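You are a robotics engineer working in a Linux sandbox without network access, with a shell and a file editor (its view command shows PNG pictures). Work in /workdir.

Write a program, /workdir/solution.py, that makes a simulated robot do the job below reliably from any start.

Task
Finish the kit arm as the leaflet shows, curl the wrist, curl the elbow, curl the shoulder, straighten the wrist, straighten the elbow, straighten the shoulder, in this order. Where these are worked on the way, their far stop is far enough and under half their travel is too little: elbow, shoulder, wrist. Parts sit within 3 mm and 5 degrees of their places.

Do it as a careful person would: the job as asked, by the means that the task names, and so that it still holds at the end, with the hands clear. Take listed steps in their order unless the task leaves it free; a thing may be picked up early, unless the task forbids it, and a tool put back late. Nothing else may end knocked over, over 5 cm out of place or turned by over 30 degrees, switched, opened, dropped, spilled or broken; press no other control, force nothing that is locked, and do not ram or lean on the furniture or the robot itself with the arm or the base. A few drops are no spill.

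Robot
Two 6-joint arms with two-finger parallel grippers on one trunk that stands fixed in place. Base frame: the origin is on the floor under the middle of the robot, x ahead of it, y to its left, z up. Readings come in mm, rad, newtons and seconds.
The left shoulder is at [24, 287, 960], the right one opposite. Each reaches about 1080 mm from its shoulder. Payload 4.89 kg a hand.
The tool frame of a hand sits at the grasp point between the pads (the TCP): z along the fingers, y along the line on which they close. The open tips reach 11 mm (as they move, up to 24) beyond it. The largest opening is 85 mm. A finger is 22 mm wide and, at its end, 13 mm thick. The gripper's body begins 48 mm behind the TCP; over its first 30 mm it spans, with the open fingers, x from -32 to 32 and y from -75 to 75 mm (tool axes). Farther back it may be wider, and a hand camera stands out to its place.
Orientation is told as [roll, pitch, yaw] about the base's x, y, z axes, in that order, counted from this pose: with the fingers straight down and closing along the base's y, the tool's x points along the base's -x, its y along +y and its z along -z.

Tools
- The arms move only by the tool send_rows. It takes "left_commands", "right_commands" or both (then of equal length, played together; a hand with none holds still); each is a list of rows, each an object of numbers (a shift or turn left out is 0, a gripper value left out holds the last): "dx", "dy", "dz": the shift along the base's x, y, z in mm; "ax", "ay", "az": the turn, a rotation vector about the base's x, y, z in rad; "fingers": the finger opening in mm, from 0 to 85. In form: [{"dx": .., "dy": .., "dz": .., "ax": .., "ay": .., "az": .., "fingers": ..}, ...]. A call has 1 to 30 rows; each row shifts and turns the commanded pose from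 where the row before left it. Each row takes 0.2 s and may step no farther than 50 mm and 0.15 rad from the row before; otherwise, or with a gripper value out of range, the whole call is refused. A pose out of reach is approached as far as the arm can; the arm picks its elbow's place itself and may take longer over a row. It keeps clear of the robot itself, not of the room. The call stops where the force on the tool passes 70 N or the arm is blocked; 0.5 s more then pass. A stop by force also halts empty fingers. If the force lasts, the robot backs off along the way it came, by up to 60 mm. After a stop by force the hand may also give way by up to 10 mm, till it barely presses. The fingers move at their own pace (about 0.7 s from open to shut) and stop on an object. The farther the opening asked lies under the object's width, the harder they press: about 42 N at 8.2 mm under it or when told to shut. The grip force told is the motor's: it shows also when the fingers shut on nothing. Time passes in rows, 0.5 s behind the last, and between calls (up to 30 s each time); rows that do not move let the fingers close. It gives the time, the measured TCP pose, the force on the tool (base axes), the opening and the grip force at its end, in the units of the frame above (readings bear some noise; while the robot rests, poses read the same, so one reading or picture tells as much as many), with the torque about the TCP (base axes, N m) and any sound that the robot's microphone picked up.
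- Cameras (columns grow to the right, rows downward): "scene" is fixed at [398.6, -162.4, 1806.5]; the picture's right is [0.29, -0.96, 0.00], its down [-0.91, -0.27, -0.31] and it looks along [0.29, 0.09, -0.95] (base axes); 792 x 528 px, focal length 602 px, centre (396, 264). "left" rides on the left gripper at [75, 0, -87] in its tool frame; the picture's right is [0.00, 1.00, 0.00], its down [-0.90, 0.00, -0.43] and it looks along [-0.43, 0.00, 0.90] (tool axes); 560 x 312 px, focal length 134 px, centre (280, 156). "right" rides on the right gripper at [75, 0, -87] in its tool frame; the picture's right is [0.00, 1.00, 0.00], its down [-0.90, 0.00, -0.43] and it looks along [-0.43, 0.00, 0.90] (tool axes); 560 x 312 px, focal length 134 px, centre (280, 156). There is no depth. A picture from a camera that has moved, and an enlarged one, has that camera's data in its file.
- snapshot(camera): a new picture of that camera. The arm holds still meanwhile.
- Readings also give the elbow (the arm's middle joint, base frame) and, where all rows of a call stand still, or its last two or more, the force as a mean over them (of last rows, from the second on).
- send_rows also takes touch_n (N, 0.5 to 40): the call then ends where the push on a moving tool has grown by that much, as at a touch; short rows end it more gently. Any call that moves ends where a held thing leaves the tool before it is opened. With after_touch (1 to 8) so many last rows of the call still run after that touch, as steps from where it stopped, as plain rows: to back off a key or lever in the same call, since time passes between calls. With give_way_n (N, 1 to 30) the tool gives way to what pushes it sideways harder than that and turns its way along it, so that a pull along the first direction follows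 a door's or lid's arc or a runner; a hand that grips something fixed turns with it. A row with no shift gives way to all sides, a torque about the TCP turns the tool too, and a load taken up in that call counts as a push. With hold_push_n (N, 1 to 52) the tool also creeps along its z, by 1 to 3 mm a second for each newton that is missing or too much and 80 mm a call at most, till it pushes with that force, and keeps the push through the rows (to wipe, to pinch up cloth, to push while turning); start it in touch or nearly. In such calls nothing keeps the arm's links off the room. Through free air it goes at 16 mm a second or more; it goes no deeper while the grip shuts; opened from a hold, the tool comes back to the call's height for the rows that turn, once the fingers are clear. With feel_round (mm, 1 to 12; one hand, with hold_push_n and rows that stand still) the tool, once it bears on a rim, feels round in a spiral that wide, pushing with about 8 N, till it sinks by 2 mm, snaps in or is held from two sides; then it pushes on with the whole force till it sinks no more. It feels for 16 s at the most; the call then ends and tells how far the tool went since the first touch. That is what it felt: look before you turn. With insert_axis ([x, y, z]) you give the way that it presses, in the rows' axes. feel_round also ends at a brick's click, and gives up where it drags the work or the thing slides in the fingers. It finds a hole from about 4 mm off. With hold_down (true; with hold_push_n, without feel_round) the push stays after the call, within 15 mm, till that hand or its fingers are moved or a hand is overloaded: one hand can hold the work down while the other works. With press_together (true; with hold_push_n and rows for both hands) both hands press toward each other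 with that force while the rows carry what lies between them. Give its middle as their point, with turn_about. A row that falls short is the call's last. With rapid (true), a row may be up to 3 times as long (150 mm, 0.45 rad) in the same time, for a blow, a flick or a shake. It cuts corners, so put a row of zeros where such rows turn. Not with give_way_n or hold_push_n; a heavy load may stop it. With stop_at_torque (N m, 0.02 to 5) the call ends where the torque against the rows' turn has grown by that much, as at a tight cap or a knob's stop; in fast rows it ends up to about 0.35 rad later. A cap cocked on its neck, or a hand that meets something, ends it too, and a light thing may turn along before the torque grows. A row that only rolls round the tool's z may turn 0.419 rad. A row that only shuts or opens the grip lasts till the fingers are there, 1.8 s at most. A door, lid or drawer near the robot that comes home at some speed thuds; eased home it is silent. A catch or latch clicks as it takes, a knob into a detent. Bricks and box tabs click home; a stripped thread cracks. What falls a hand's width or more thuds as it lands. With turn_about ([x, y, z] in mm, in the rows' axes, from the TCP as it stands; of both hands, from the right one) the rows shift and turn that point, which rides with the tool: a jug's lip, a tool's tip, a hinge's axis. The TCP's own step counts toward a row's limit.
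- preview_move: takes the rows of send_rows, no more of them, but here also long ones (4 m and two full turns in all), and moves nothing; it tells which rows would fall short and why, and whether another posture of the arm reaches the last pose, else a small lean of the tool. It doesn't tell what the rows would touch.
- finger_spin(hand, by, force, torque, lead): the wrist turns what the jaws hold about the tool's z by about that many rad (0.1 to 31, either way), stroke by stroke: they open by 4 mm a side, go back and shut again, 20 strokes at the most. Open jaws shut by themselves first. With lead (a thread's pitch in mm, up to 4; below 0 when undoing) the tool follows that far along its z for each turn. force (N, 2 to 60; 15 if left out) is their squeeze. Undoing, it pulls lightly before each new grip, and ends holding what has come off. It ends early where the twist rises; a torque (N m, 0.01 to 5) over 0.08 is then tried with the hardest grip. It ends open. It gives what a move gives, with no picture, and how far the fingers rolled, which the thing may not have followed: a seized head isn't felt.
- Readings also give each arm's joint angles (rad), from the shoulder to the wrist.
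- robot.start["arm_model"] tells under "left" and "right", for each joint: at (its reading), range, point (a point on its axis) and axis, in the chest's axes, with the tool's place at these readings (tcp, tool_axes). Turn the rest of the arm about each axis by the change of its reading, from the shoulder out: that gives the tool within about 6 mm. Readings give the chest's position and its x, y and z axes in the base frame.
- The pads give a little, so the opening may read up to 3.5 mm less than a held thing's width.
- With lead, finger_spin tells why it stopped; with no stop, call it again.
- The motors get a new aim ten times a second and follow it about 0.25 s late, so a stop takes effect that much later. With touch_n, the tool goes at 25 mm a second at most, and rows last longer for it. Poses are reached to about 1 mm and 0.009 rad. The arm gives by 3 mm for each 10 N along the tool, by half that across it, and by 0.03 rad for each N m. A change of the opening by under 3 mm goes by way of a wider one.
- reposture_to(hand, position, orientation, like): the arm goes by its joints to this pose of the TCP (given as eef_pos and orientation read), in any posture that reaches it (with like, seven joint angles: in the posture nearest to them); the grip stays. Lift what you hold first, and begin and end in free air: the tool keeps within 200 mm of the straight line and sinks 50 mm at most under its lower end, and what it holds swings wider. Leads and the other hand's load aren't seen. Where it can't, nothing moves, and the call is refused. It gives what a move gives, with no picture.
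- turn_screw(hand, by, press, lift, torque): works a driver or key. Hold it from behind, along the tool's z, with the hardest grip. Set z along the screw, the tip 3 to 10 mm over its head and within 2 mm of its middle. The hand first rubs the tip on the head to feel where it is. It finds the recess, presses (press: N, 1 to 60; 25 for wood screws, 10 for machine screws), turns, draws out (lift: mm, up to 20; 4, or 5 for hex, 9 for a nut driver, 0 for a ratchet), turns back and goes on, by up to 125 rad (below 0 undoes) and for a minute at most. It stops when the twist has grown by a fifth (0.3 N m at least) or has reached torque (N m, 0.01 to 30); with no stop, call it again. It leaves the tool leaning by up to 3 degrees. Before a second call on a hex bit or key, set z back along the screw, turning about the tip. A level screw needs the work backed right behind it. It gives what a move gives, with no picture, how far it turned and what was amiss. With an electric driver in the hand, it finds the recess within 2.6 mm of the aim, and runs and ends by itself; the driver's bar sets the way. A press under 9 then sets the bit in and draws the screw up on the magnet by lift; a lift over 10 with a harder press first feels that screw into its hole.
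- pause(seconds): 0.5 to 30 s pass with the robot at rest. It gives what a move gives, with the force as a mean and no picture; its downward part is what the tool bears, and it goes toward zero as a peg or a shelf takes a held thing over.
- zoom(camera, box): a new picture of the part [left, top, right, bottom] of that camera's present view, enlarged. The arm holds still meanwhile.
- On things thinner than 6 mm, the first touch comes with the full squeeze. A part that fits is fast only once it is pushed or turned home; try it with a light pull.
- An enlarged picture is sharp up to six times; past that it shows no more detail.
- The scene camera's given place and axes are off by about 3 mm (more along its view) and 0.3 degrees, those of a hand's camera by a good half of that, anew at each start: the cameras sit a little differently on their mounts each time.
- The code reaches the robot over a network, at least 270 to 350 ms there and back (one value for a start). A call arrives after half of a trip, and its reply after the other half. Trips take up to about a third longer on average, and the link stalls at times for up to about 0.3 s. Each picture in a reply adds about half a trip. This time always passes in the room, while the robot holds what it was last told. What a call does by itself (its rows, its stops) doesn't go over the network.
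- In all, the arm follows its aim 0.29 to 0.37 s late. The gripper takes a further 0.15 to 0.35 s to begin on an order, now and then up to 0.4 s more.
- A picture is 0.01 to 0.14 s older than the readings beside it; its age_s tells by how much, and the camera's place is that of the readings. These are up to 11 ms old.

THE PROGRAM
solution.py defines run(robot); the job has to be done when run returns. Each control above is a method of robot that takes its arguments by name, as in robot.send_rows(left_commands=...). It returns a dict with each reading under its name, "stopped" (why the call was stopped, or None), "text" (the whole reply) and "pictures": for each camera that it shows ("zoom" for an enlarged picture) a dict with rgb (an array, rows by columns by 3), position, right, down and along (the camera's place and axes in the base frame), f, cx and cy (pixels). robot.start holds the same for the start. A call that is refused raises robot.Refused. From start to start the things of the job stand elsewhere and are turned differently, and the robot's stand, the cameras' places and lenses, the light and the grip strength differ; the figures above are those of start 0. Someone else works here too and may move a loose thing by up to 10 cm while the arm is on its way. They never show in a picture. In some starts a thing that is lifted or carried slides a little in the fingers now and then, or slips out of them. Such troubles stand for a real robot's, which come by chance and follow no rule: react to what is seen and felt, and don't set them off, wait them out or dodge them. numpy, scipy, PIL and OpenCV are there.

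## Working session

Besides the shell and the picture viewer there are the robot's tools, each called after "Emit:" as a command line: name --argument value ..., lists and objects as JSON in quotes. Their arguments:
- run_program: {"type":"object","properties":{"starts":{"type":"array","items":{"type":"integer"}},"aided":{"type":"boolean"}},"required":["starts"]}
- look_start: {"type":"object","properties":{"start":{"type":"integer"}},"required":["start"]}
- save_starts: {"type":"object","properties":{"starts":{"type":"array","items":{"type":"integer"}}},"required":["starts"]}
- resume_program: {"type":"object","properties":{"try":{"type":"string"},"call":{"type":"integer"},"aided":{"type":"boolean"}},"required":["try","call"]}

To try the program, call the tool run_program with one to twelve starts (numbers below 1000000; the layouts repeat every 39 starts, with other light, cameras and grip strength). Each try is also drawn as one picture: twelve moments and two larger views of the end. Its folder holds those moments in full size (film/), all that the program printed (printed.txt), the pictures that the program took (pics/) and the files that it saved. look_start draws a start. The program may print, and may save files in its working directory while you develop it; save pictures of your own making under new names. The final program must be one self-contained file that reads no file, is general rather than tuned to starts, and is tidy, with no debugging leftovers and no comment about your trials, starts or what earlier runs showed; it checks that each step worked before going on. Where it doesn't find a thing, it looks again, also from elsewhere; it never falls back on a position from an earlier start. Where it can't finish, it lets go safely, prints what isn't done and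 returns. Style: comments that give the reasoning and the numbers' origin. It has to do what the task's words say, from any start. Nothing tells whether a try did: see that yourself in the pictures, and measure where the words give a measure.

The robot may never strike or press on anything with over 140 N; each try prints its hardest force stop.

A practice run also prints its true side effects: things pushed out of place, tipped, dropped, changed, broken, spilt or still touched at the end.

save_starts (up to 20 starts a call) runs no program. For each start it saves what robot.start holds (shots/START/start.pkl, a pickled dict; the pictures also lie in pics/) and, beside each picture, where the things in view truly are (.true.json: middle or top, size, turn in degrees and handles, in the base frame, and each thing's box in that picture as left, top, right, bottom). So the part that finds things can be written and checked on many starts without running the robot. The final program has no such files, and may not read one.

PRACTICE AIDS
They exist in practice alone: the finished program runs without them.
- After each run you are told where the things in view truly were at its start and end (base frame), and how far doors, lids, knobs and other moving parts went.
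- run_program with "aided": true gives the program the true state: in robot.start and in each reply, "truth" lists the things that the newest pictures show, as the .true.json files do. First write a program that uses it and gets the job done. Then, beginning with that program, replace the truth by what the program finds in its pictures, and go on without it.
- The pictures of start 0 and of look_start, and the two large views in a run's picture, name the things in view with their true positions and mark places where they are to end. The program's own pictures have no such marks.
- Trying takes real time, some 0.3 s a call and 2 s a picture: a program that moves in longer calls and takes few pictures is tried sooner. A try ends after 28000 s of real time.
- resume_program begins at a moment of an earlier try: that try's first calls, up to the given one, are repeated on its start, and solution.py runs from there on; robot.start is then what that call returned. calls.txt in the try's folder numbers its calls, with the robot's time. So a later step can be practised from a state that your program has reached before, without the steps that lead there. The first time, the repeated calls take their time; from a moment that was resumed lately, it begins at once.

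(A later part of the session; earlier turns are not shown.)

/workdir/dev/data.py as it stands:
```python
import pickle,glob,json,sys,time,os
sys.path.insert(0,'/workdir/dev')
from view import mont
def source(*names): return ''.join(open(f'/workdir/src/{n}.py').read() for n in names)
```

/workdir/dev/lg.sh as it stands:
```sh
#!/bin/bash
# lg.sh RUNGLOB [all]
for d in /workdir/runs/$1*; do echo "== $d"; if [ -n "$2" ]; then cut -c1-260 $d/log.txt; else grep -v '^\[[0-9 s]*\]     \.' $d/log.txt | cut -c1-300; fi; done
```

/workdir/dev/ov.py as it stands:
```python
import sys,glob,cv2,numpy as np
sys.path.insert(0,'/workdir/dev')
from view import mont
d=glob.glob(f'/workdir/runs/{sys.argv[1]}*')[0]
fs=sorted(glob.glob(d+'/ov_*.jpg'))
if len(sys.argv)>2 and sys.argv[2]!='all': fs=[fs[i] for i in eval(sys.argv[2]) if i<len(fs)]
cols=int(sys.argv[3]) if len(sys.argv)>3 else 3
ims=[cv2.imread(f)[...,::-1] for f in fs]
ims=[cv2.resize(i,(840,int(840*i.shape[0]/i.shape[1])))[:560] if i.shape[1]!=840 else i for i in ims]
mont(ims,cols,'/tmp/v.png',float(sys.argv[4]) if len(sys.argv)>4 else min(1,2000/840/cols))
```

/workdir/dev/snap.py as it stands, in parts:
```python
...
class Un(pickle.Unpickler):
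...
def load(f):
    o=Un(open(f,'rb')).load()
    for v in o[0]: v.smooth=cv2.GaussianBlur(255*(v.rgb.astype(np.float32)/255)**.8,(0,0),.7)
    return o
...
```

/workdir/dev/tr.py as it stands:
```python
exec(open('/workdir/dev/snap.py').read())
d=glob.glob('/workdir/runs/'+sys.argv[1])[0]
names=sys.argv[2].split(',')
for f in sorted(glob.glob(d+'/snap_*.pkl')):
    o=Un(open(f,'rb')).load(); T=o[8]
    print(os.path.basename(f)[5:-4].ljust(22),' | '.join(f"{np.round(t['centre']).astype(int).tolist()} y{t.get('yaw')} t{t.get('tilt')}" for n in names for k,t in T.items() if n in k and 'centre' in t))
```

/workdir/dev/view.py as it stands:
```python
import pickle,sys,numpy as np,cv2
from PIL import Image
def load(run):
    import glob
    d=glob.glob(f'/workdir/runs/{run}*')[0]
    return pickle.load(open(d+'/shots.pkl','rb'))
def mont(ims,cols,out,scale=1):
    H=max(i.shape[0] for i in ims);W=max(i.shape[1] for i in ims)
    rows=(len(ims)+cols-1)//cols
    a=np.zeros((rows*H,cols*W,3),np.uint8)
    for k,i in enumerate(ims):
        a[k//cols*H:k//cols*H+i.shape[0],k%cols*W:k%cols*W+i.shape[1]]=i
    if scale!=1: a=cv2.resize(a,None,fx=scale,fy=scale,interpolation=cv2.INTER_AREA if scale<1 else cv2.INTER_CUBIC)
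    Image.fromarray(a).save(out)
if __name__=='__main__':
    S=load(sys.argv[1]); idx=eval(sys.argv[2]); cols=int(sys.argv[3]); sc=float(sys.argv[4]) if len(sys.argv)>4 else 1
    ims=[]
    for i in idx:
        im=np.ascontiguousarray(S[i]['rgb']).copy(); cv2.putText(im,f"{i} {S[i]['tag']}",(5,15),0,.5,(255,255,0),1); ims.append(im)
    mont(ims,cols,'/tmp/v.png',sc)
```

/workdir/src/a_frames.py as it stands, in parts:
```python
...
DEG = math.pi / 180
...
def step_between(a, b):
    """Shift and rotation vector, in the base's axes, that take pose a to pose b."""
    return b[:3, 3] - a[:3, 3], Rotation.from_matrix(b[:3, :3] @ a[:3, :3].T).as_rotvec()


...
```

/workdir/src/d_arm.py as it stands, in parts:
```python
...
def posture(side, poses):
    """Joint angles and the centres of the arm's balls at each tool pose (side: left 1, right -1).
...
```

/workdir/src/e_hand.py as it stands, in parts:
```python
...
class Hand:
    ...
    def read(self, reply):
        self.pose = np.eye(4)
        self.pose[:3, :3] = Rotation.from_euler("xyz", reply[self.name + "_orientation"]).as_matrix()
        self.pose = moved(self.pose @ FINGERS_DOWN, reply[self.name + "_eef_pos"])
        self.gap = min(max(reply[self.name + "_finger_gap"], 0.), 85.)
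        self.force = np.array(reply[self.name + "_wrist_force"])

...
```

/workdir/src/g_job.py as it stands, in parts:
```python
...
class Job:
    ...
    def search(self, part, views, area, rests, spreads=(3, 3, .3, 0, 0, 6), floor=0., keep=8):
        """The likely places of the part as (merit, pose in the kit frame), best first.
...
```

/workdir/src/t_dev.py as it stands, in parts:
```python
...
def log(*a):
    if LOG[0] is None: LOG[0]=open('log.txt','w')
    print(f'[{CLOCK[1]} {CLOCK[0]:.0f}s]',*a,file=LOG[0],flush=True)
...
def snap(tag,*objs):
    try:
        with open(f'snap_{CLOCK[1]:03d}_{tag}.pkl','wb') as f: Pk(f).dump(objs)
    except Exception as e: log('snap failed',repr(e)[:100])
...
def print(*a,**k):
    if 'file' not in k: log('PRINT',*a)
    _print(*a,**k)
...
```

View /tmp/v.png

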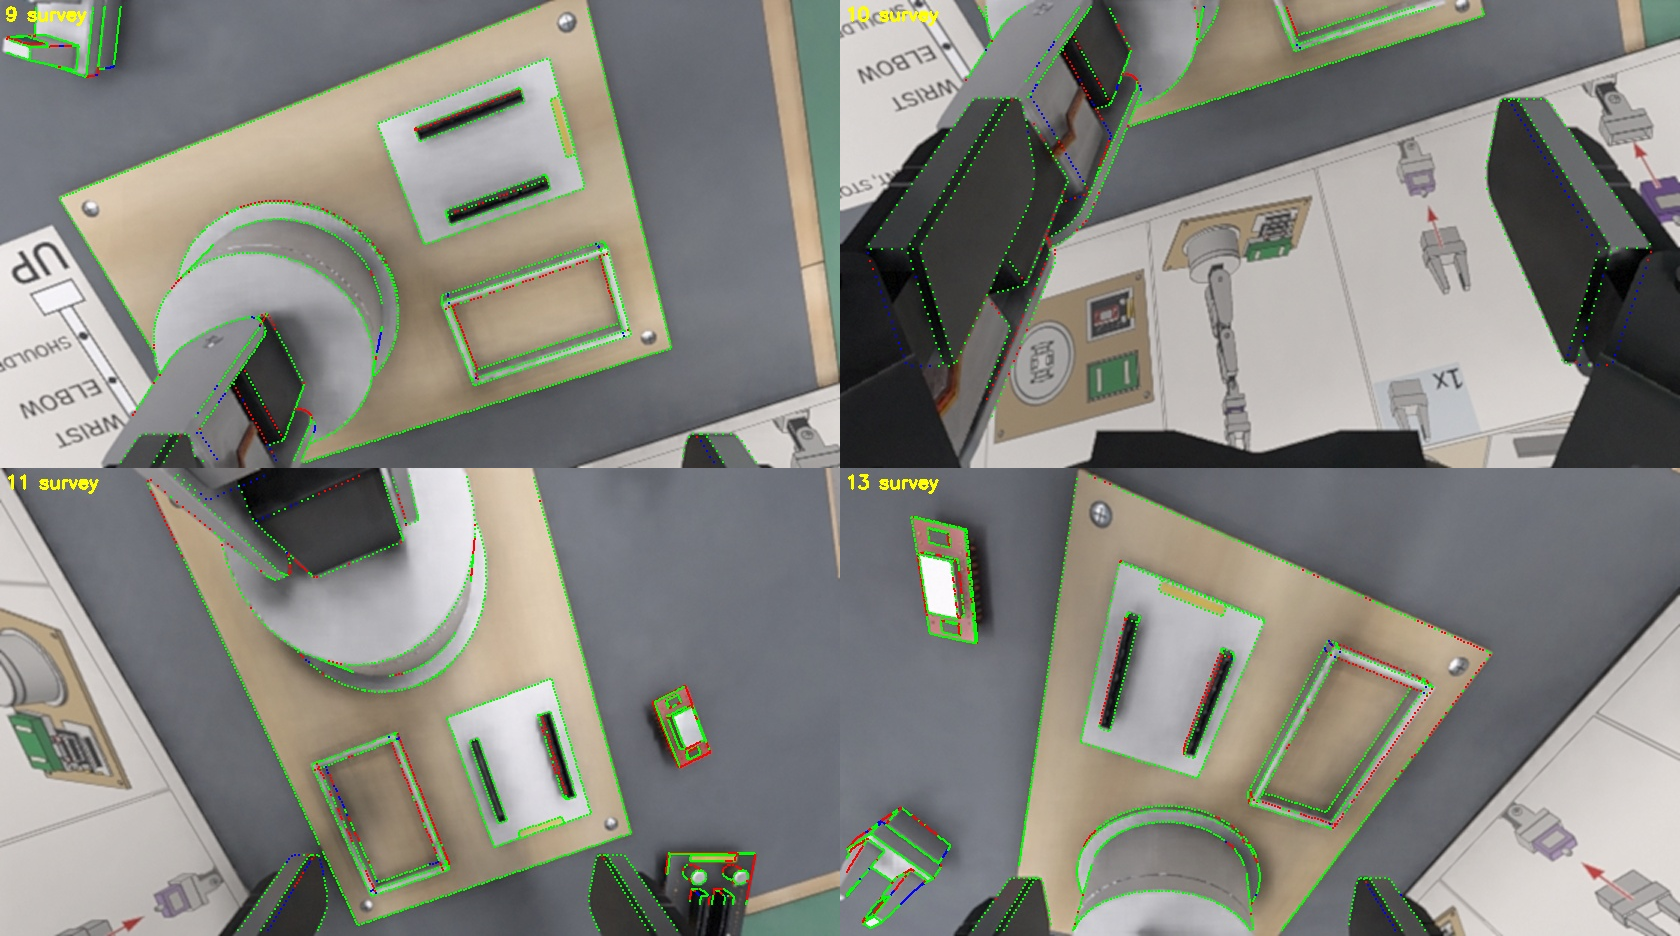

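```bash
cd /workdir; dev/lg.sh 019_start44 all | awk '/^\[4(0[3-9]|1[0-9]) /' | grep -v search | cut -c1-260 | head -14; grep -n '^40[4-8] ' runs/019_start44/calls.txt | cut -c1-300; ls runs/019_start44 | grep -v 'ov_\|snap_'; echo; dev/lg.sh 019_start40 all | grep -B3 -A6 -m1 'fell short' | cut -c1-300
```

```text
[404 1225s]     . l 13  85.0 [489.3, -247.2, 899.0] F [-0.6, 0.5, -0.1] T [0.01, 0.02, -0.02] gap 85.3 0.0  
[406 1229s]     . l 12  85.0 [495.8, -239.9, 899.0] F [0.5, 1.2, 0.1] T [-0.01, 0.01, 0.0] gap 85.3 0.0  
[406 1229s] inspect servo board -> FAIL Trouble('the left hand fell short of its aim') None err [-49.7  22.2  -0.3] yaw 12.2 tilt 0/0 col 0.00 share 0.24 ov99-99 cpu 0
[406 1229s] locate servo board -> FAIL Trouble('the left hand fell short of its aim') err [-49.7  22.2  -0.3] yaw 12.2 tilt 0/0 share 0.24 ov83-99 cpu 149
[406 1229s] PRINT the left hand fell short of its aim
[406 1229s] free_hand ->    cpu 0
[407 1234s]     . l 19  85.0 [305.1, 417.2, 1201.7] F [0.0, 0.3, -0.5] T [0.02, 0.0, 0.02] gap 85.3 0.0  
404:404 1224.9 s send_rows
405:405 1225.2 s zoom
406:406 1228.9 s send_rows
407:407 1233.7 s send_rows
408:408 1234.2 s zoom
calls.txt
film
film.png
log.txt
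pics
printed.txt
solution.py

[302 759s] inspect receiver ->  False err [-245.2 -215.6  -17.6] yaw -4.3 tilt 145/0 col 0.02 share 0.45 ov88-89 cpu 9
[303 772s]     . l 12  85.0 [359.6, -203.3, 893.0] F [-0.1, -0.6, -0.2] T [0.03, 0.0, 0.0] gap 85.0 0.0  
[305 776s]     . l 12  85.0 [363.4, -194.0, 893.9] F [0.4, -0.8, 0.1] T [0.0, -0.03, -0.03] gap 85.0 0.1  
[305 776s] inspect receiver -> FAIL Trouble('the left hand fell short of its aim') None err [-245.2 -215.6  -17.6] yaw -4.3 tilt 145/0 col 0.00 share 0.45 ov90-90 cpu 0
[305 776s] locate receiver -> FAIL Trouble('the left hand fell short of its aim') err [-245.2 -215.6  -17.6] yaw -4.3 tilt 145/0 share 0.45 ov76-90 cpu 37
[305 776s] PRINT the left hand fell short of its aim
[305 776s] free_hand ->    cpu 0
[306 780s]     . l 18  85.0 [289.0, 408.7, 1199.1] F [-0.2, -0.5, 0.5] T [0.0, -0.02, -0.03] gap 85.0 0.0  
[320 780s] changed_areas ->  [[608.0, -132.0], [542.0, -71.0], [714.0, 196.0], [667.0, 237.0], [756.0, 239.0], [713.0, 281.0], [884.0, 112.0], [800.0, 112.0], [798.0, 198.0], [755.0, 154.0], [383.0, -66.0], [840.0, 69.0], [841.0, 155.0]] share 0.45 ov91-96 cpu
[320 780s]   search receiver 0.3s [(0.64, 575, -130, 760, -0.1), (0.57, 589, -125, 748, 0.0), (0.54, 575, -123, 756, 0.0), (0.47, 594, -122, 759, 0.0)] true [611.0, 20.0, 774.0]
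```

```bash
cd /workdir; dev/lg.sh 019_start40 | grep -v 'search\|free_hand' | cut -c1-215 | sed -n '6,70p' | sed 's/ cpu [0-9]*$//; s/angles 0.0.0.0 0.0.0.0 0.0.0.0//'
```

```text
[21 48s] plan battery ->  left w37/49 t[0, 0] h9.0/0 
[24 60s] confirm battery ->  True err [-0.8  0.2  0.2] yaw 0.0 tilt 0/0 share 0.05 ov15-15
[28 71s] pick_up battery ->  gap 36.8 
[32 82s] measure_load battery ->  moved -0.1 -0.1 -0.4 | -0.3 -0.3 -0.2 err [-0.6 -0.6 -0.2] yaw -0.1 tilt 0/0  kit 571.4 -76.9 741.7 | -0.0 -0.0 -44.9 share 0.78 ov16-16
[40 92s] lower_in battery ->  True at -0.1 0.2 3.2 | -0.0 -0.0 -0.1 catches 0 
[43 96s] check_seat battery left ->  True at -1.6 0.3 1.5 | 0.5 1.1 0.3 err [-0.1  0.1  2.1] yaw 0.4 tilt 1/0 ev 0.57 share 0.82 ov17-17
[43 96s] plan servo board ->  left w46/58 t[0, 0] h4.0/0 
[45 101s] confirm servo board ->  True err [-0.4 -0.  -0. ] yaw -0.4 tilt 0/0 share 0.12 ov18-18
[50 113s] pick_up servo board ->  gap 46.2 
[50 113s] TEST DROP servo board 4 8 [566.  39. 833.]
[52 119s] PRINT the left hand was stopped: test drop
[70 127s] changed_areas ->  [[605.0, -131.0], [623.0, 24.0], [542.0, -71.0], [667.0, 237.0], [757.0, 239.0], [714.0, 197.0], [713.0, 281.0], [884.0, 112.0], [798.0, 198.0], [800.0, 112.0], [754.0, 154.0], [383.0, -6
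[74 155s] inspect servo board ->  False err [ 83.2 -37.8  62.9] yaw 23.0 tilt 0/0 col 0.00 share 0.19 ov25-26
[78 181s] inspect servo board ->  False err [ 83.2 -37.8  62.9] yaw 23.0 tilt 0/0 col 0.00 share 0.07 ov27-28
[82 198s] inspect servo board ->  False err [ 83.2 -37.8  62.9] yaw 23.0 tilt 0/0 col 0.00 share 0.06 ov29-30
[91 229s] inspect servo board ->  True err [-0.6  0.1  1.7] yaw -0.0 tilt 1/0 col 1.00 share 0.14 ov31-32
[91 229s] locate servo board ->  err [-0.6  0.1  1.7] yaw -0.0 tilt 1/0 share 0.14 ov19-32
[91 229s] plan servo board ->  left w46/58 t[1, 0] h5.0/0 
[93 250s] confirm servo board ->  True err [-1.  -0.3  0.9] yaw 0.1 tilt 1/0 share 0.24 ov33-33
[99 264s] pick_up servo board ->  gap 45.8 
[102 268s] measure_load servo board ->  moved -0.3 0.0 -0.7 | 0.0 1.1 -0.0 err [-0.3 -0.2  0.4] yaw -0.4 tilt 1/1  kit 571.4 -76.7 741.7 | -0.0 -0.0 -44.9 share 0.68 ov34-34
[111 280s] lower_in servo board ->  True at -0.0 0.1 -0.4 | -0.1 0.2 0.0 catches 1 
[114 284s] check_seat servo board left ->  True at 0.0 0.0 0.0 | 0.0 0.0 0.0 err [-0.3 -0.7  0.1] yaw 0.2 tilt 0/0 ev 0.70 share 0.72 ov35-35
[114 284s] plan receiver ->  left w16/28 t[10, 10] h4.0/7 
[116 293s] confirm receiver ->  True err [ 1.  -0.5 -1.6] yaw 0.7 tilt 0/0 share 0.12 ov36-36
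[122 307s] pick_up receiver ->  gap 16.0 
[122 307s] TEST DROP receiver 19 20 [614.  16. 834.]
[124 315s] PRINT the left hand was stopped: test drop
[130 325s] inspect receiver ->  True err [ 0.2 -0.5  2.3] yaw -0.6 tilt 2/4 col 0.39 share 0.43 ov37-38
[130 325s] locate receiver ->  err [ 0.2 -0.5  2.3] yaw -0.6 tilt 2/4 share 0.43 ov37-38
[132 337s] check_seat receiver left ->  True at -1.9 0.9 -0.5 | -1.6 -1.0 0.7 err [ 2.9 -2.6 -0.5] yaw -0.2 tilt 2/4 ev 0.42 share 0.48 ov39-39
[146 357s] check_seat receiver left ->  False at 0.3 -0.2 -0.2 | 0.6 -0.1 0.7 err [ 6.4 -1.7 -0.3] yaw -0.1 tilt 1/0 ev 0.42 share 0.17 ov40-40
[146 357s] push_home receiver -> FAIL Trouble('the receiver does not sit in its place')  
[146 357s] PRINT the receiver does not sit in its place
[151 368s] inspect receiver ->  True err [ 0.1 -0.5  4.4] yaw -0.0 tilt 178/0 col 0.32 share 0.40 ov41-42
[151 368s] locate receiver ->  err [ 0.1 -0.5  4.4] yaw -0.0 tilt 178/0 share 0.40 ov41-42
[151 368s] plan receiver ->  left w36/48 t[2, 2] h4.0/0 REGRIP 
[153 383s] confirm receiver ->  False err [ 0.1 -0.5  4.4] yaw -0.0 tilt 178/0 share 0.17 ov43-43
[153 383s] PRINT the receiver is no longer where it was
[158 394s] inspect receiver ->  True err [-0.3 -0.3  3.3] yaw -0.2 tilt 160/0 col 0.39 share 0.40 ov44-45
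[158 394s] locate receiver ->  err [-0.3 -0.3  3.3] yaw -0.2 tilt 160/0 share 0.40 ov44-45
[158 394s] plan receiver -> FAIL Trouble('there is no way to grip the receiver')  
[158 394s] PRINT there is no way to grip the receiver
[162 418s] inspect receiver ->  True err [ 0.1 -0.6  4.1] yaw -0.1 tilt 177/0 col 0.31 share 0.29 ov46-47
[162 418s] locate receiver ->  err [ 0.1 -0.6  4.1] yaw -0.1 tilt 177/0 share 0.29 ov46-47
[162 418s] plan receiver -> FAIL Trouble('there is no way to grip the receiver')  
[162 418s] PRINT there is no way to grip the receiver
[166 442s] inspect receiver ->  False err [ 0.1 -0.6  4.1] yaw -0.1 tilt 177/0 col 0.00 share 0.31 ov48-49
[181 455s] changed_areas ->  [[608.0, -132.0], [542.0, -71.0], [714.0, 196.0], [757.0, 239.0], [667.0, 237.0], [713.0, 281.0], [884.0, 112.0], [800.0, 112.0], [798.0, 198.0], [754.0, 154.0], [383.0, -66.0], [840.0, 
[185 477s] inspect receiver ->  False err [ 0.1 -0.6  4.1] yaw -0.1 tilt 177/0 col 0.00 share 0.28 ov56-57
[189 494s] inspect receiver ->  False err [ 0.1 -0.6  4.1] yaw -0.1 tilt 177/0 col 0.00 share 0.14 ov58-59
[193 511s] inspect receiver ->  False err [ 0.1 -0.6  4.1] yaw -0.1 tilt 177/0 col 0.00 share 0.19 ov60-61
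[202 531s] inspect receiver ->  False err [ 0.1 -0.6  4.1] yaw -0.1 tilt 177/0 col 0.00 share 0.13 ov62-63
[206 550s] inspect receiver ->  False err [ 0.1 -0.6  4.1] yaw -0.1 tilt 177/0 col 0.00 share 0.09 ov64-65
[210 564s] inspect receiver ->  False err [ 0.1 -0.6  4.1] yaw -0.1 tilt 177/0 col 0.00 share 0.15 ov66-67
[227 598s] inspect receiver ->  False err [ 0.1 -0.6  4.1] yaw -0.1 tilt 177/0 col 0.01 share 0.31 ov68-69
[257 647s] inspect receiver ->  True err [-250.3 -216.4  -17.5] yaw -7.8 tilt 145/0 col 0.54 share 0.49 ov70-71
[257 647s] locate receiver ->  err [-250.3 -216.4  -17.5] yaw -7.8 tilt 145/0 share 0.49 ov48-71
[257 647s] plan receiver ->  left w16/28 t[26, 55] h7.0/0 REGRIP 
[259 658s] confirm receiver ->  True err [-247.6 -214.3  -17.5] yaw 3.5 tilt 145/0 share 0.14 ov72-72
[259 658s] plan receiver ->  left w16/28 t[35, 45] h5.0/0 REGRIP 
[261 662s] confirm receiver ->  True err [-248.4 -218.1  -17.5] yaw 1.7 tilt 145/0 share 0.20 ov73-73
[261 662s] plan receiver ->  left w16/28 t[26, 55] h5.0/0 REGRIP 
[263 667s] confirm receiver ->  True err [-245.2 -215.6  -17.6] yaw -4.3 tilt 145/0 share 0.08 ov74-74
[263 667s] plan receiver ->  left w16/28 t[26, 55] h5.0/0 REGRIP 
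```

```bash
cd /workdir; python dev/ov.py 019_start40 "[25,26,37,39,41,42,70,72]" 2; python dev/tr.py 019_start40 board,receiver | sed -n '6,22p'
```

```text
043_check_seat         [479, 3, 751] y-140.0 t0 | [474, -205, 751] y-14.0 t0
045_confirm            [479, 3, 751] y-140.0 t0 | [474, -205, 751] y-14.0 t0
070_changed_areas      [537, 60, 751] y-158.0 t0 | [474, -205, 751] y-14.0 t0
074_inspect            [537, 60, 751] y-158.0 t0 | [474, -205, 751] y-14.0 t0
078_inspect            [537, 60, 751] y-158.0 t0 | [474, -205, 751] y-14.0 t0
082_inspect            [537, 60, 751] y-158.0 t0 | [474, -205, 751] y-14.0 t0
091_inspect            [537, 60, 751] y-158.0 t0 | [474, -205, 751] y-14.0 t0
093_confirm            [537, 60, 751] y-158.0 t0 | [474, -205, 751] y-14.0 t0
102_measure_load       [618, 23, 786] y-135.0 t1 | [474, -205, 751] y-14.0 t0
114_check_seat         [621, 23, 763] y-135.0 t0 | [474, -205, 751] y-14.0 t0
116_confirm            [621, 23, 763] y-135.0 t0 | [474, -205, 751] y-14.0 t0
130_inspect            [621, 23, 763] y-135.0 t0 | [612, 20, 774] y-134.0 t4
132_check_seat         [621, 23, 763] y-135.0 t0 | [612, 20, 774] y-134.0 t4
146_check_seat         [621, 23, 763] y-135.0 t0 | [611, 20, 774] y-134.0 t0
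151_inspect            [621, 23, 763] y-135.0 t0 | [611, 20, 774] y-134.0 t0
153_confirm            [621, 23, 763] y-135.0 t0 | [611, 20, 774] y-134.0 t0
158_inspect            [621, 23, 763] y-135.0 t0 | [611, 20, 774] y-134.0 t0
```

View /tmp/v.png

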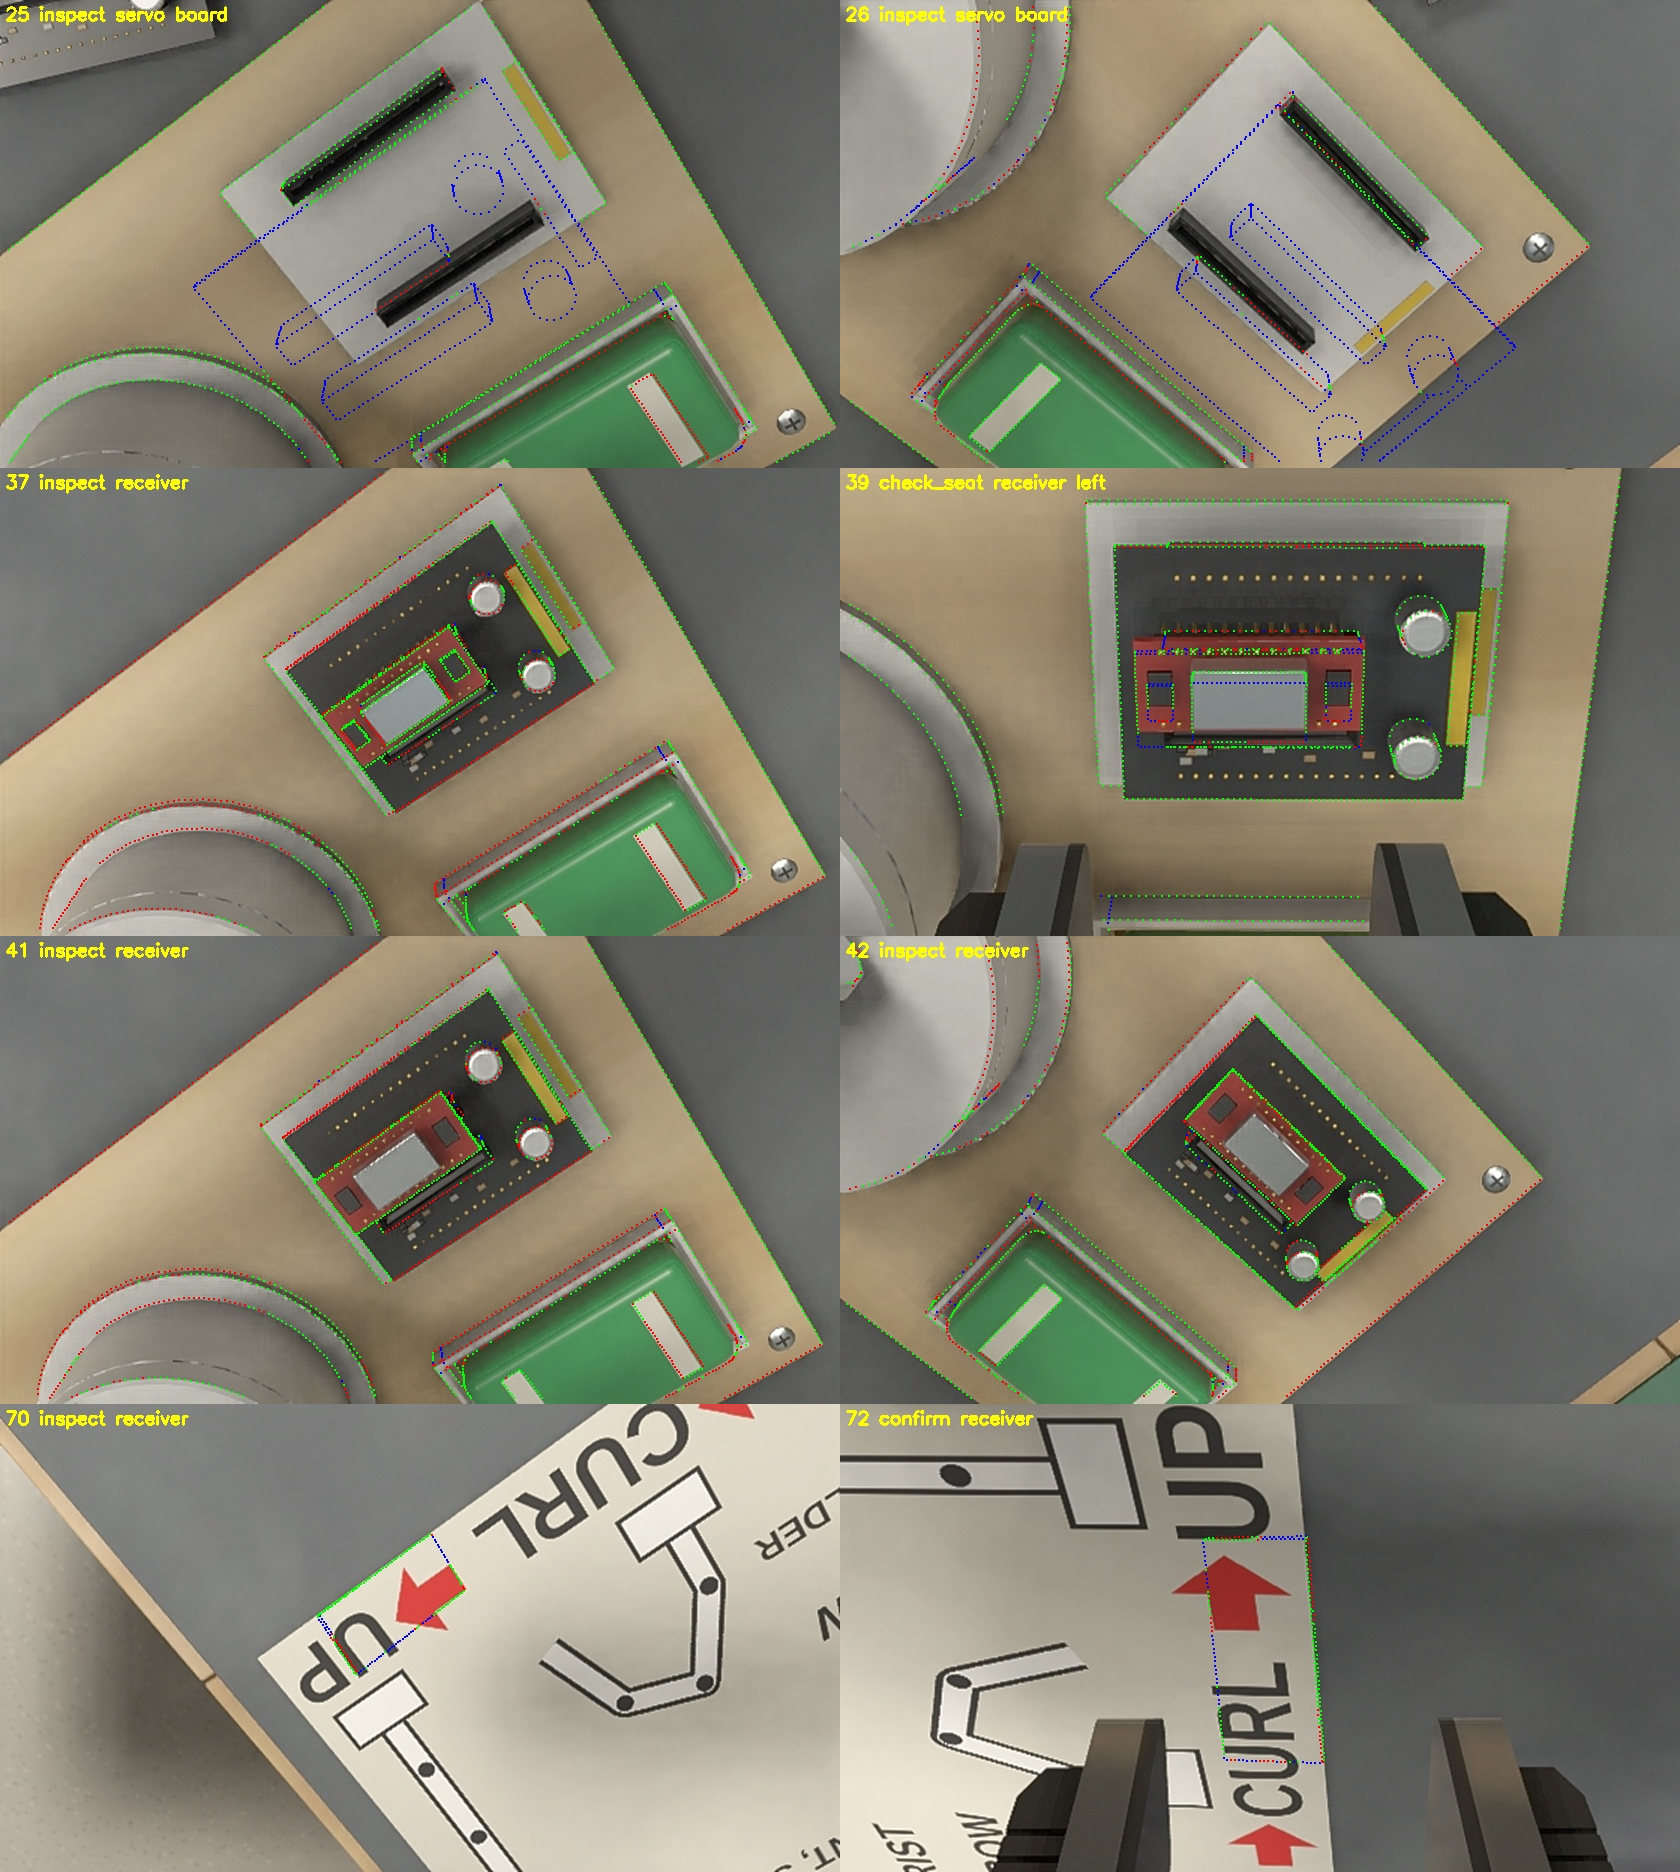

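```bash
cd /workdir; cat > dev/z7.py <<'EOF'
exec(open('/workdir/dev/snap.py').read())
for pat in sys.argv[1:]:
  for f in sorted(glob.glob('/workdir/runs/'+pat))[:7]:
    o=Un(open(f,'rb')).load(); h=o[3]; w,s=step_between(h.pose,h.aim)
    print(f[14:],w.round(1),(s/DEG).round(1),'q',posture(h.side,h.pose)[0][0].round(2),'aim q',posture(h.side,h.aim)[0][0].round(2), 'view q',[posture(h.side,v.tool)[0][0,5].round(2) for v in o[0] if v.tool is not None])
EOF
python dev/z7.py '019_start44/snap_4*' '019_start40/snap_3*'; python - <<'EOF'
import pickle
s=pickle.load(open('/workdir/shots/44/start.pkl','rb'))
for j in s['arm_model']['left']['joints'] if 'joints' in s['arm_model']['left'] else s['arm_model']['left'].items(): print(str(j)[:200])
EOF
```

```text
019_start44/snap_406_inspect.pkl [-8.5 -8.8 -2. ] [-0.3  0.1 -0.2] q [0.82 0.8  1.07 1.86 1.58 0.83] aim q [0.83 0.81 1.06 1.87 1.57 0.84] view q [np.float64(-0.56)]
019_start44/snap_422_changed_areas.pkl [-5.1 -7.2 -1.7] [-0.3  0.1 -0.3] q [-0.56 -0.66  1.84  1.19  1.57 -0.56] aim q [-0.55 -0.67  1.85  1.18  1.57 -0.55] view q []
019_start44/snap_426_inspect.pkl [-7.8 -9.  -1.6] [-0.3  0.1 -0.4] q [0.12 0.71 1.27 1.98 1.58 0.13] aim q [0.13 0.7  1.29 1.99 1.57 0.13] view q [np.float64(-1.26), np.float64(0.13)]
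019_start44/snap_428_confirm.pkl [-6.4 -8.9 -1.5] [-0.4 -0.   0. ] q [0.11 0.77 1.34 2.1  1.57 0.34] aim q [0.12 0.77 1.35 2.11 1.56 0.35] view q [np.float64(0.34)]
019_start40/snap_302_inspect.pkl [11.3  1.7  0.4] [-0.2  0.2  0.5] q [0.97 0.63 1.43 2.06 1.58 0.96] aim q [0.95 0.63 1.42 2.05 1.57 0.95] view q [np.float64(-0.42), np.float64(0.96)]
019_start40/snap_305_inspect.pkl [12.1  2.5  0.9] [-0.3  0.2  0.6] q [0.92 0.56 1.5  2.06 1.58 0.91] aim q [0.9  0.57 1.49 2.05 1.57 0.9 ] view q [np.float64(-0.47)]
019_start40/snap_320_changed_areas.pkl [11.   1.3  0.9] [-0.2  0.2  0.6] q [-0.57 -0.7   1.86  1.17  1.57 -0.58] aim q [-0.55 -0.67  1.85  1.18  1.57 -0.55] view q []
019_start40/snap_324_inspect.pkl [10.9  2.4  1.2] [-0.7 -0.2  0.3] q [0.27 0.72 1.44 2.51 1.82 0.57] aim q [0.26 0.73 1.42 2.5  1.81 0.57] view q [np.float64(-1.38), np.float64(0.57)]
019_start40/snap_328_inspect.pkl [10.6  0.6  0.6] [-0.5 -0.   0.4] q [0.21 0.55 1.59 2.35 1.62 0.2 ] aim q [0.2  0.57 1.56 2.33 1.61 0.2 ] view q [np.float64(-1.1), np.float64(0.2)]
019_start40/snap_332_inspect.pkl [11.3  0.1  0.5] [-0.4 -0.1  0.6] q [0.15 0.54 1.76 2.7  1.63 0.12] aim q [0.14 0.55 1.72 2.69 1.63 0.13] view q [np.float64(-1.41), np.float64(0.12)]
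019_start40/snap_340_inspect.pkl [12.   1.2  0.1] [-0.5  0.2  0.3] q [0.97 0.62 1.43 2.05 1.58 0.97] aim q [0.95 0.63 1.43 2.05 1.57 0.95] view q [np.float64(-0.42)]
('at', [-0.03176, 0.05934, 0.0, 1.51303, 1.57237, 1.57045, -0.03194])
('range', [[-2.96706, 2.96706], [-1.65806, 1.95477], [0.0, 0.0], [0.03491, 2.86234], [-1.15192, 4.76475], [-2.96706, 2.96706], [-3.05433, 3.05433]])
('point', [[60.0, 420.0, 0.0], [64.4, 282.1, 0.0], [64.4, 282.1, 0.0], [85.4, 413.8, 424.3], [477.2, 426.3, 423.6], [481.3, 299.4, 423.6], [581.2, 302.5, 323.6]])
('axis', [[0.0, 0.0, -1.0], [-0.0318, 0.9995, 0.0], [0.0, 0.0, 0.0], [-0.0318, 0.9995, 0.0], [0.0318, -0.9995, 0.0], [0.9995, 0.0318, 0.0], [0.0, 0.0003, 1.0]])
('slides', [False, False, False, False, False, False, False])
('tcp', [581.2, 302.5, 181.6])
('tool_axes', [[-1.0, 0.0, 0.0], [0.0, 1.0, -0.0003], [0.0, -0.0003, -1.0]])
```

```bash
cd /workdir; python - <<'EOF'
import glob,re,numpy as np
seqs=[]
for f in glob.glob('runs/01[89]_*/log.txt'):
    L=open(f).read().split('\n')
    for i,l in enumerate(L):
        if 'lower_in' in l:
            s=[]; k=i-1
            while '     . ' in L[k]:
                m=re.search(r'\. [lr] (\d+) (.*?)\[([-\d., ]+)\] F \[([-\d., ]+)\]',L[k]); k-=1
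                s.append((int(m[1]),np.array(eval(m[3])),np.array(eval(m[4]))))
            s=s[::-1]
            j=max([n for n in range(len(s)-2) if s[n][0]==1] or [0])
            q=[]
            for n,p,F in s[j:]:
                if np.abs(F).max()>1.6: break
                q.append(p)
            if len(q)>2: seqs.append(np.array(q))
for lag in (1,2,3,4):
    d=np.vstack([q[lag:,:2]-q[:-lag,:2] for q in seqs if len(q)>lag]); print(lag,len(d),d.std(0).round(2),d.mean(0).round(2),np.percentile(abs(d),[50,90,99]).round(2))
EOF
cat > dev/z8.py <<'EOF'
exec(open('/workdir/dev/snap.py').read())
for pat in sys.argv[1:]:
  out=[]
  for f in sorted(glob.glob('/workdir/runs/'+pat+'/snap*')):
    o=Un(open(f,'rb')).load(); h=o[3]; w,s=step_between(h.pose,h.aim)
    out.append(f"{os.path.basename(f)[5:8]}{h.name[0]}:{w[0]:.0f},{w[1]:.0f},{w[2]:.0f}")
  print(pat,*out)
EOF
python dev/z8.py 019_start44 018_start4
```

```text
1 148 [0.42 0.52] [-0.   -0.02] [0.2 0.8 1.4]
2 105 [0.47 0.55] [-0.04  0.02] [0.3 0.9 1.3]
3 62 [0.5  0.54] [-0.1   0.01] [0.3 0.9 1.2]
4 34 [0.47 0.62] [-0.11  0.01] [0.4  0.9  1.37]
019_start44 005l:0,-2,2 012l:0,-2,2 021l:2,0,-1 024l:0,2,-2 026l:-0,2,-1 035l:0,2,-0 045l:0,0,-0 053l:0,1,-0 055l:-1,-1,-1 071l:-3,0,-2 075l:0,-1,-1 079l:-0,-1,-1 083l:-1,-3,-1 118l:-1,-3,-2 135l:-1,-3,-1 139l:-2,-3,-0 143l:-1,-2,0 159l:-2,-2,-4 163l:-1,-3,-1 167l:-1,-3,-2 171l:-1,-4,-2 206l:-3,-3,-2 223l:-3,-4,-2 227l:-4,-5,-1 231l:-4,-6,-0 247l:-4,-5,-0 251l:-4,-5,-1 255l:-4,-6,-1 259l:-4,-5,-1 294l:-5,-5,-0 298l:-4,-5,-1 315l:-5,-6,-0 319l:-6,-6,-1 323l:-6,-7,0 339l:-5,-5,1 343l:-7,-7,-1 347l:-6,-8,-1 351l:-7,-7,-0 386l:-8,-8,-2 390l:-8,-9,-2 406l:-8,-9,-2 422l:-5,-7,-2 426l:-8,-9,-2 428l:-6,-9,-1
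018_start4 005l:0,1,0 012l:0,1,0 021l:0,-1,-0 023l:1,1,-0 038l:-0,1,1 049l:2,1,-1 057l:1,-0,-0 059l:2,0,-2 067l:0,-2,-1 080l:-0,-1,-1 082l:-0,-3,2 091l:2,-1,-1 108l:0,-1,1 110l:-1,-1,1 120l:2,-1,1 130r:4,7,-1 132r:5,3,-1 143r:4,2,-1 156r:0,2,1 158r:4,3,-1 168r:3,4,0 184r:3,1,-1 186r:4,3,2 187r:4,3,2 188r:4,3,2 191r:5,1,-1 192r:5,1,-1 207l:1,-2,0 220l:2,-3,1 233l:4,-2,4 246r:2,1,2 258r:1,1,2 269r:2,1,-1 281r:3,-1,1 283r:2,2,-0 284r:2,2,-0 285r:2,2,-0 288r:2,-1,2 289r:2,-1,2
```

```bash
cd /workdir; f(){ dev/lg.sh $1 | grep -v 'search\|free_hand\|bend plan\|swing\|changed_areas' | sed 's/ cpu [0-9]*$//; s/angles 0.0.0.0 0.0.0.0 0.0.0.0//; s/kit [-0-9. |]*share/share/; s/moved.*err/err/' | cut -c1-150; }; f 019_start52 | sed -n '8,22p'; f 019_start53 | grep -A12 'DROP claw servo'; f 019_start55 | tail -16;  f 019_start55 | grep -A24 'DROP rec'
```

```text
[29 72s] pick_up battery ->  gap 68.2 
[29 72s] TEST DROP battery 5 13 [770.  78. 835.]
[31 77s] PRINT the left hand was stopped: test drop
[50 107s] inspect battery ->  True err [-0.2  0.6  0.8] yaw 0.6 tilt 179/180 col 1.00 share 0.17 ov22-23
[50 107s] locate battery ->  err [-0.2  0.6  0.8] yaw 0.6 tilt 179/180 share 0.17 ov16-23
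[50 107s] plan battery -> FAIL Trouble('there is no way to grip the battery')  
[50 107s] PRINT there is no way to grip the battery
[66 144s] inspect battery ->  False err [-0.2  0.6  0.8] yaw 0.6 tilt 179/180 col 0.00 share 0.22 ov30-31
[70 163s] inspect battery ->  False err [-0.2  0.6  0.8] yaw 0.6 tilt 179/180 col 0.00 share 0.09 ov32-33
[74 180s] inspect battery ->  True err [ 1.   0.5 11.9] yaw -0.3 tilt 132/180 col 1.00 share 0.15 ov34-35
[74 180s] locate battery ->  err [ 1.   0.5 11.9] yaw -0.3 tilt 132/180 share 0.15 ov24-35
[74 180s] plan battery ->  left w68/80 t[62, 5] h12.0/0 REGRIP 
[76 192s] confirm battery ->  False err [ 1.   0.5 11.9] yaw -0.3 tilt 132/180 share 0.13 ov36-36
[76 192s] PRINT the battery is no longer where it was
[92 219s] inspect battery ->  True err [0.1 0.8 0.7] yaw 0.4 tilt 177/180 col 1.00 share 0.21 ov43-44
[147 329s] TEST DROP claw servo 7 14 [ 562.   47. 1013.]
[149 335s] PRINT the left hand was stopped: test drop
[155 346s] measure_arm ->  angles -0.0/0.0 0.0/0.0 0.5/0.0 share 0.72 ov41-42
[173 373s] inspect claw servo ->  True err [-0.3 -0.5  1. ] yaw -0.0 tilt 88/90 col 0.63 share 0.30 ov49-50
[173 373s] locate claw servo ->  err [-0.3 -0.5  1. ] yaw -0.0 tilt 88/90 share 0.30 ov43-50
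[173 373s] plan claw servo -> FAIL Trouble('there is no way to grip the claw servo')  
[173 373s] PRINT there is no way to grip the claw servo
[176 388s] measure_arm ->  angles -0.1/0.0 -0.1/0.0 0.9/0.0 share 0.75 ov51-52
[194 414s] inspect claw servo ->  False err [-0.3 -0.5  1. ] yaw -0.0 tilt 88/90 col 0.01 share 0.39 ov59-60
[198 431s] inspect claw servo ->  True err [-0.3 -0.2  1.5] yaw -0.1 tilt 88/90 col 0.63 share 0.26 ov61-62
[198 431s] locate claw servo ->  err [-0.3 -0.2  1.5] yaw -0.1 tilt 88/90 share 0.26 ov53-62
[198 431s] plan claw servo -> FAIL Trouble('there is no way to grip the claw servo')  
[198 431s] PRINT there is no way to grip the claw servo
[385 840s] check_parts ->  True 
[397 867s] measure_arm ->  angles -0.2/0.0 0.7/0.0 48.7/50.0 share 0.69 ov109-110
[409 895s] measure_arm ->  angles 0.2/0.0 78.2/79.3 50.5/50.0 share 0.51 ov111-112
[419 918s] measure_arm ->  angles 29.9/30.0 78.5/79.6 51.1/50.0 share 0.57 ov113-114
[430 946s] measure_arm ->  angles 29.6/29.7 77.8/78.8 1.1/0.0 share 0.44 ov115-116
[445 984s] measure_arm ->  angles 28.5/28.9 2.7/2.5 0.8/0.7 share 0.62 ov117-118
[458 1008s] measure_arm ->  angles 27.6/27.9 0.2/0.0 0.9/0.9 share 0.60 ov119-120
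[472 1034s] measure_arm ->  angles -0.0/-0.0 0.2/0.1 0.8/1.0 share 0.80 ov121-122
[474 1039s] check_seat battery right ->  True at 0.6 -0.2 -0.1 | 0.1 -0.1 0.0 err [-0.7 -0.6  0.4] yaw -0.1 tilt 0/0 ev 0.79 share 0.89 ov123-123
[475 1039s] check_seat servo board right ->  True at 0.0 0.0 0.0 | 0.0 0.0 0.0 err [-1.2 -0.4 -0.1] yaw -0.0 tilt 0/0 ev 0.58 share 0.64 ov124-124
[476 1039s] check_seat receiver right ->  False at 0.0 0.0 0.0 | 0.0 0.0 0.0 err [-0.4 -0.6 -1.3] yaw -0.0 tilt 0/0 ev 0.58 share 0.23 ov125-125
[479 1044s] measure_arm ->  angles -0.1/-0.0 0.3/0.1 0.7/1.0 share 0.77 ov126-127
[480 1044s] check_seat claw right ->  True at 0.0 0.0 0.0 | 0.0 0.0 0.0 err [ 0.7 -1.3 -0.5] yaw 0.3 tilt 1/1 ev 0.56 share 0.59 ov128-128
[480 1044s] check_parts ->  False 
[481 1052s] PRINT not done: fit the receiver
[481 1052s] real 1740
```

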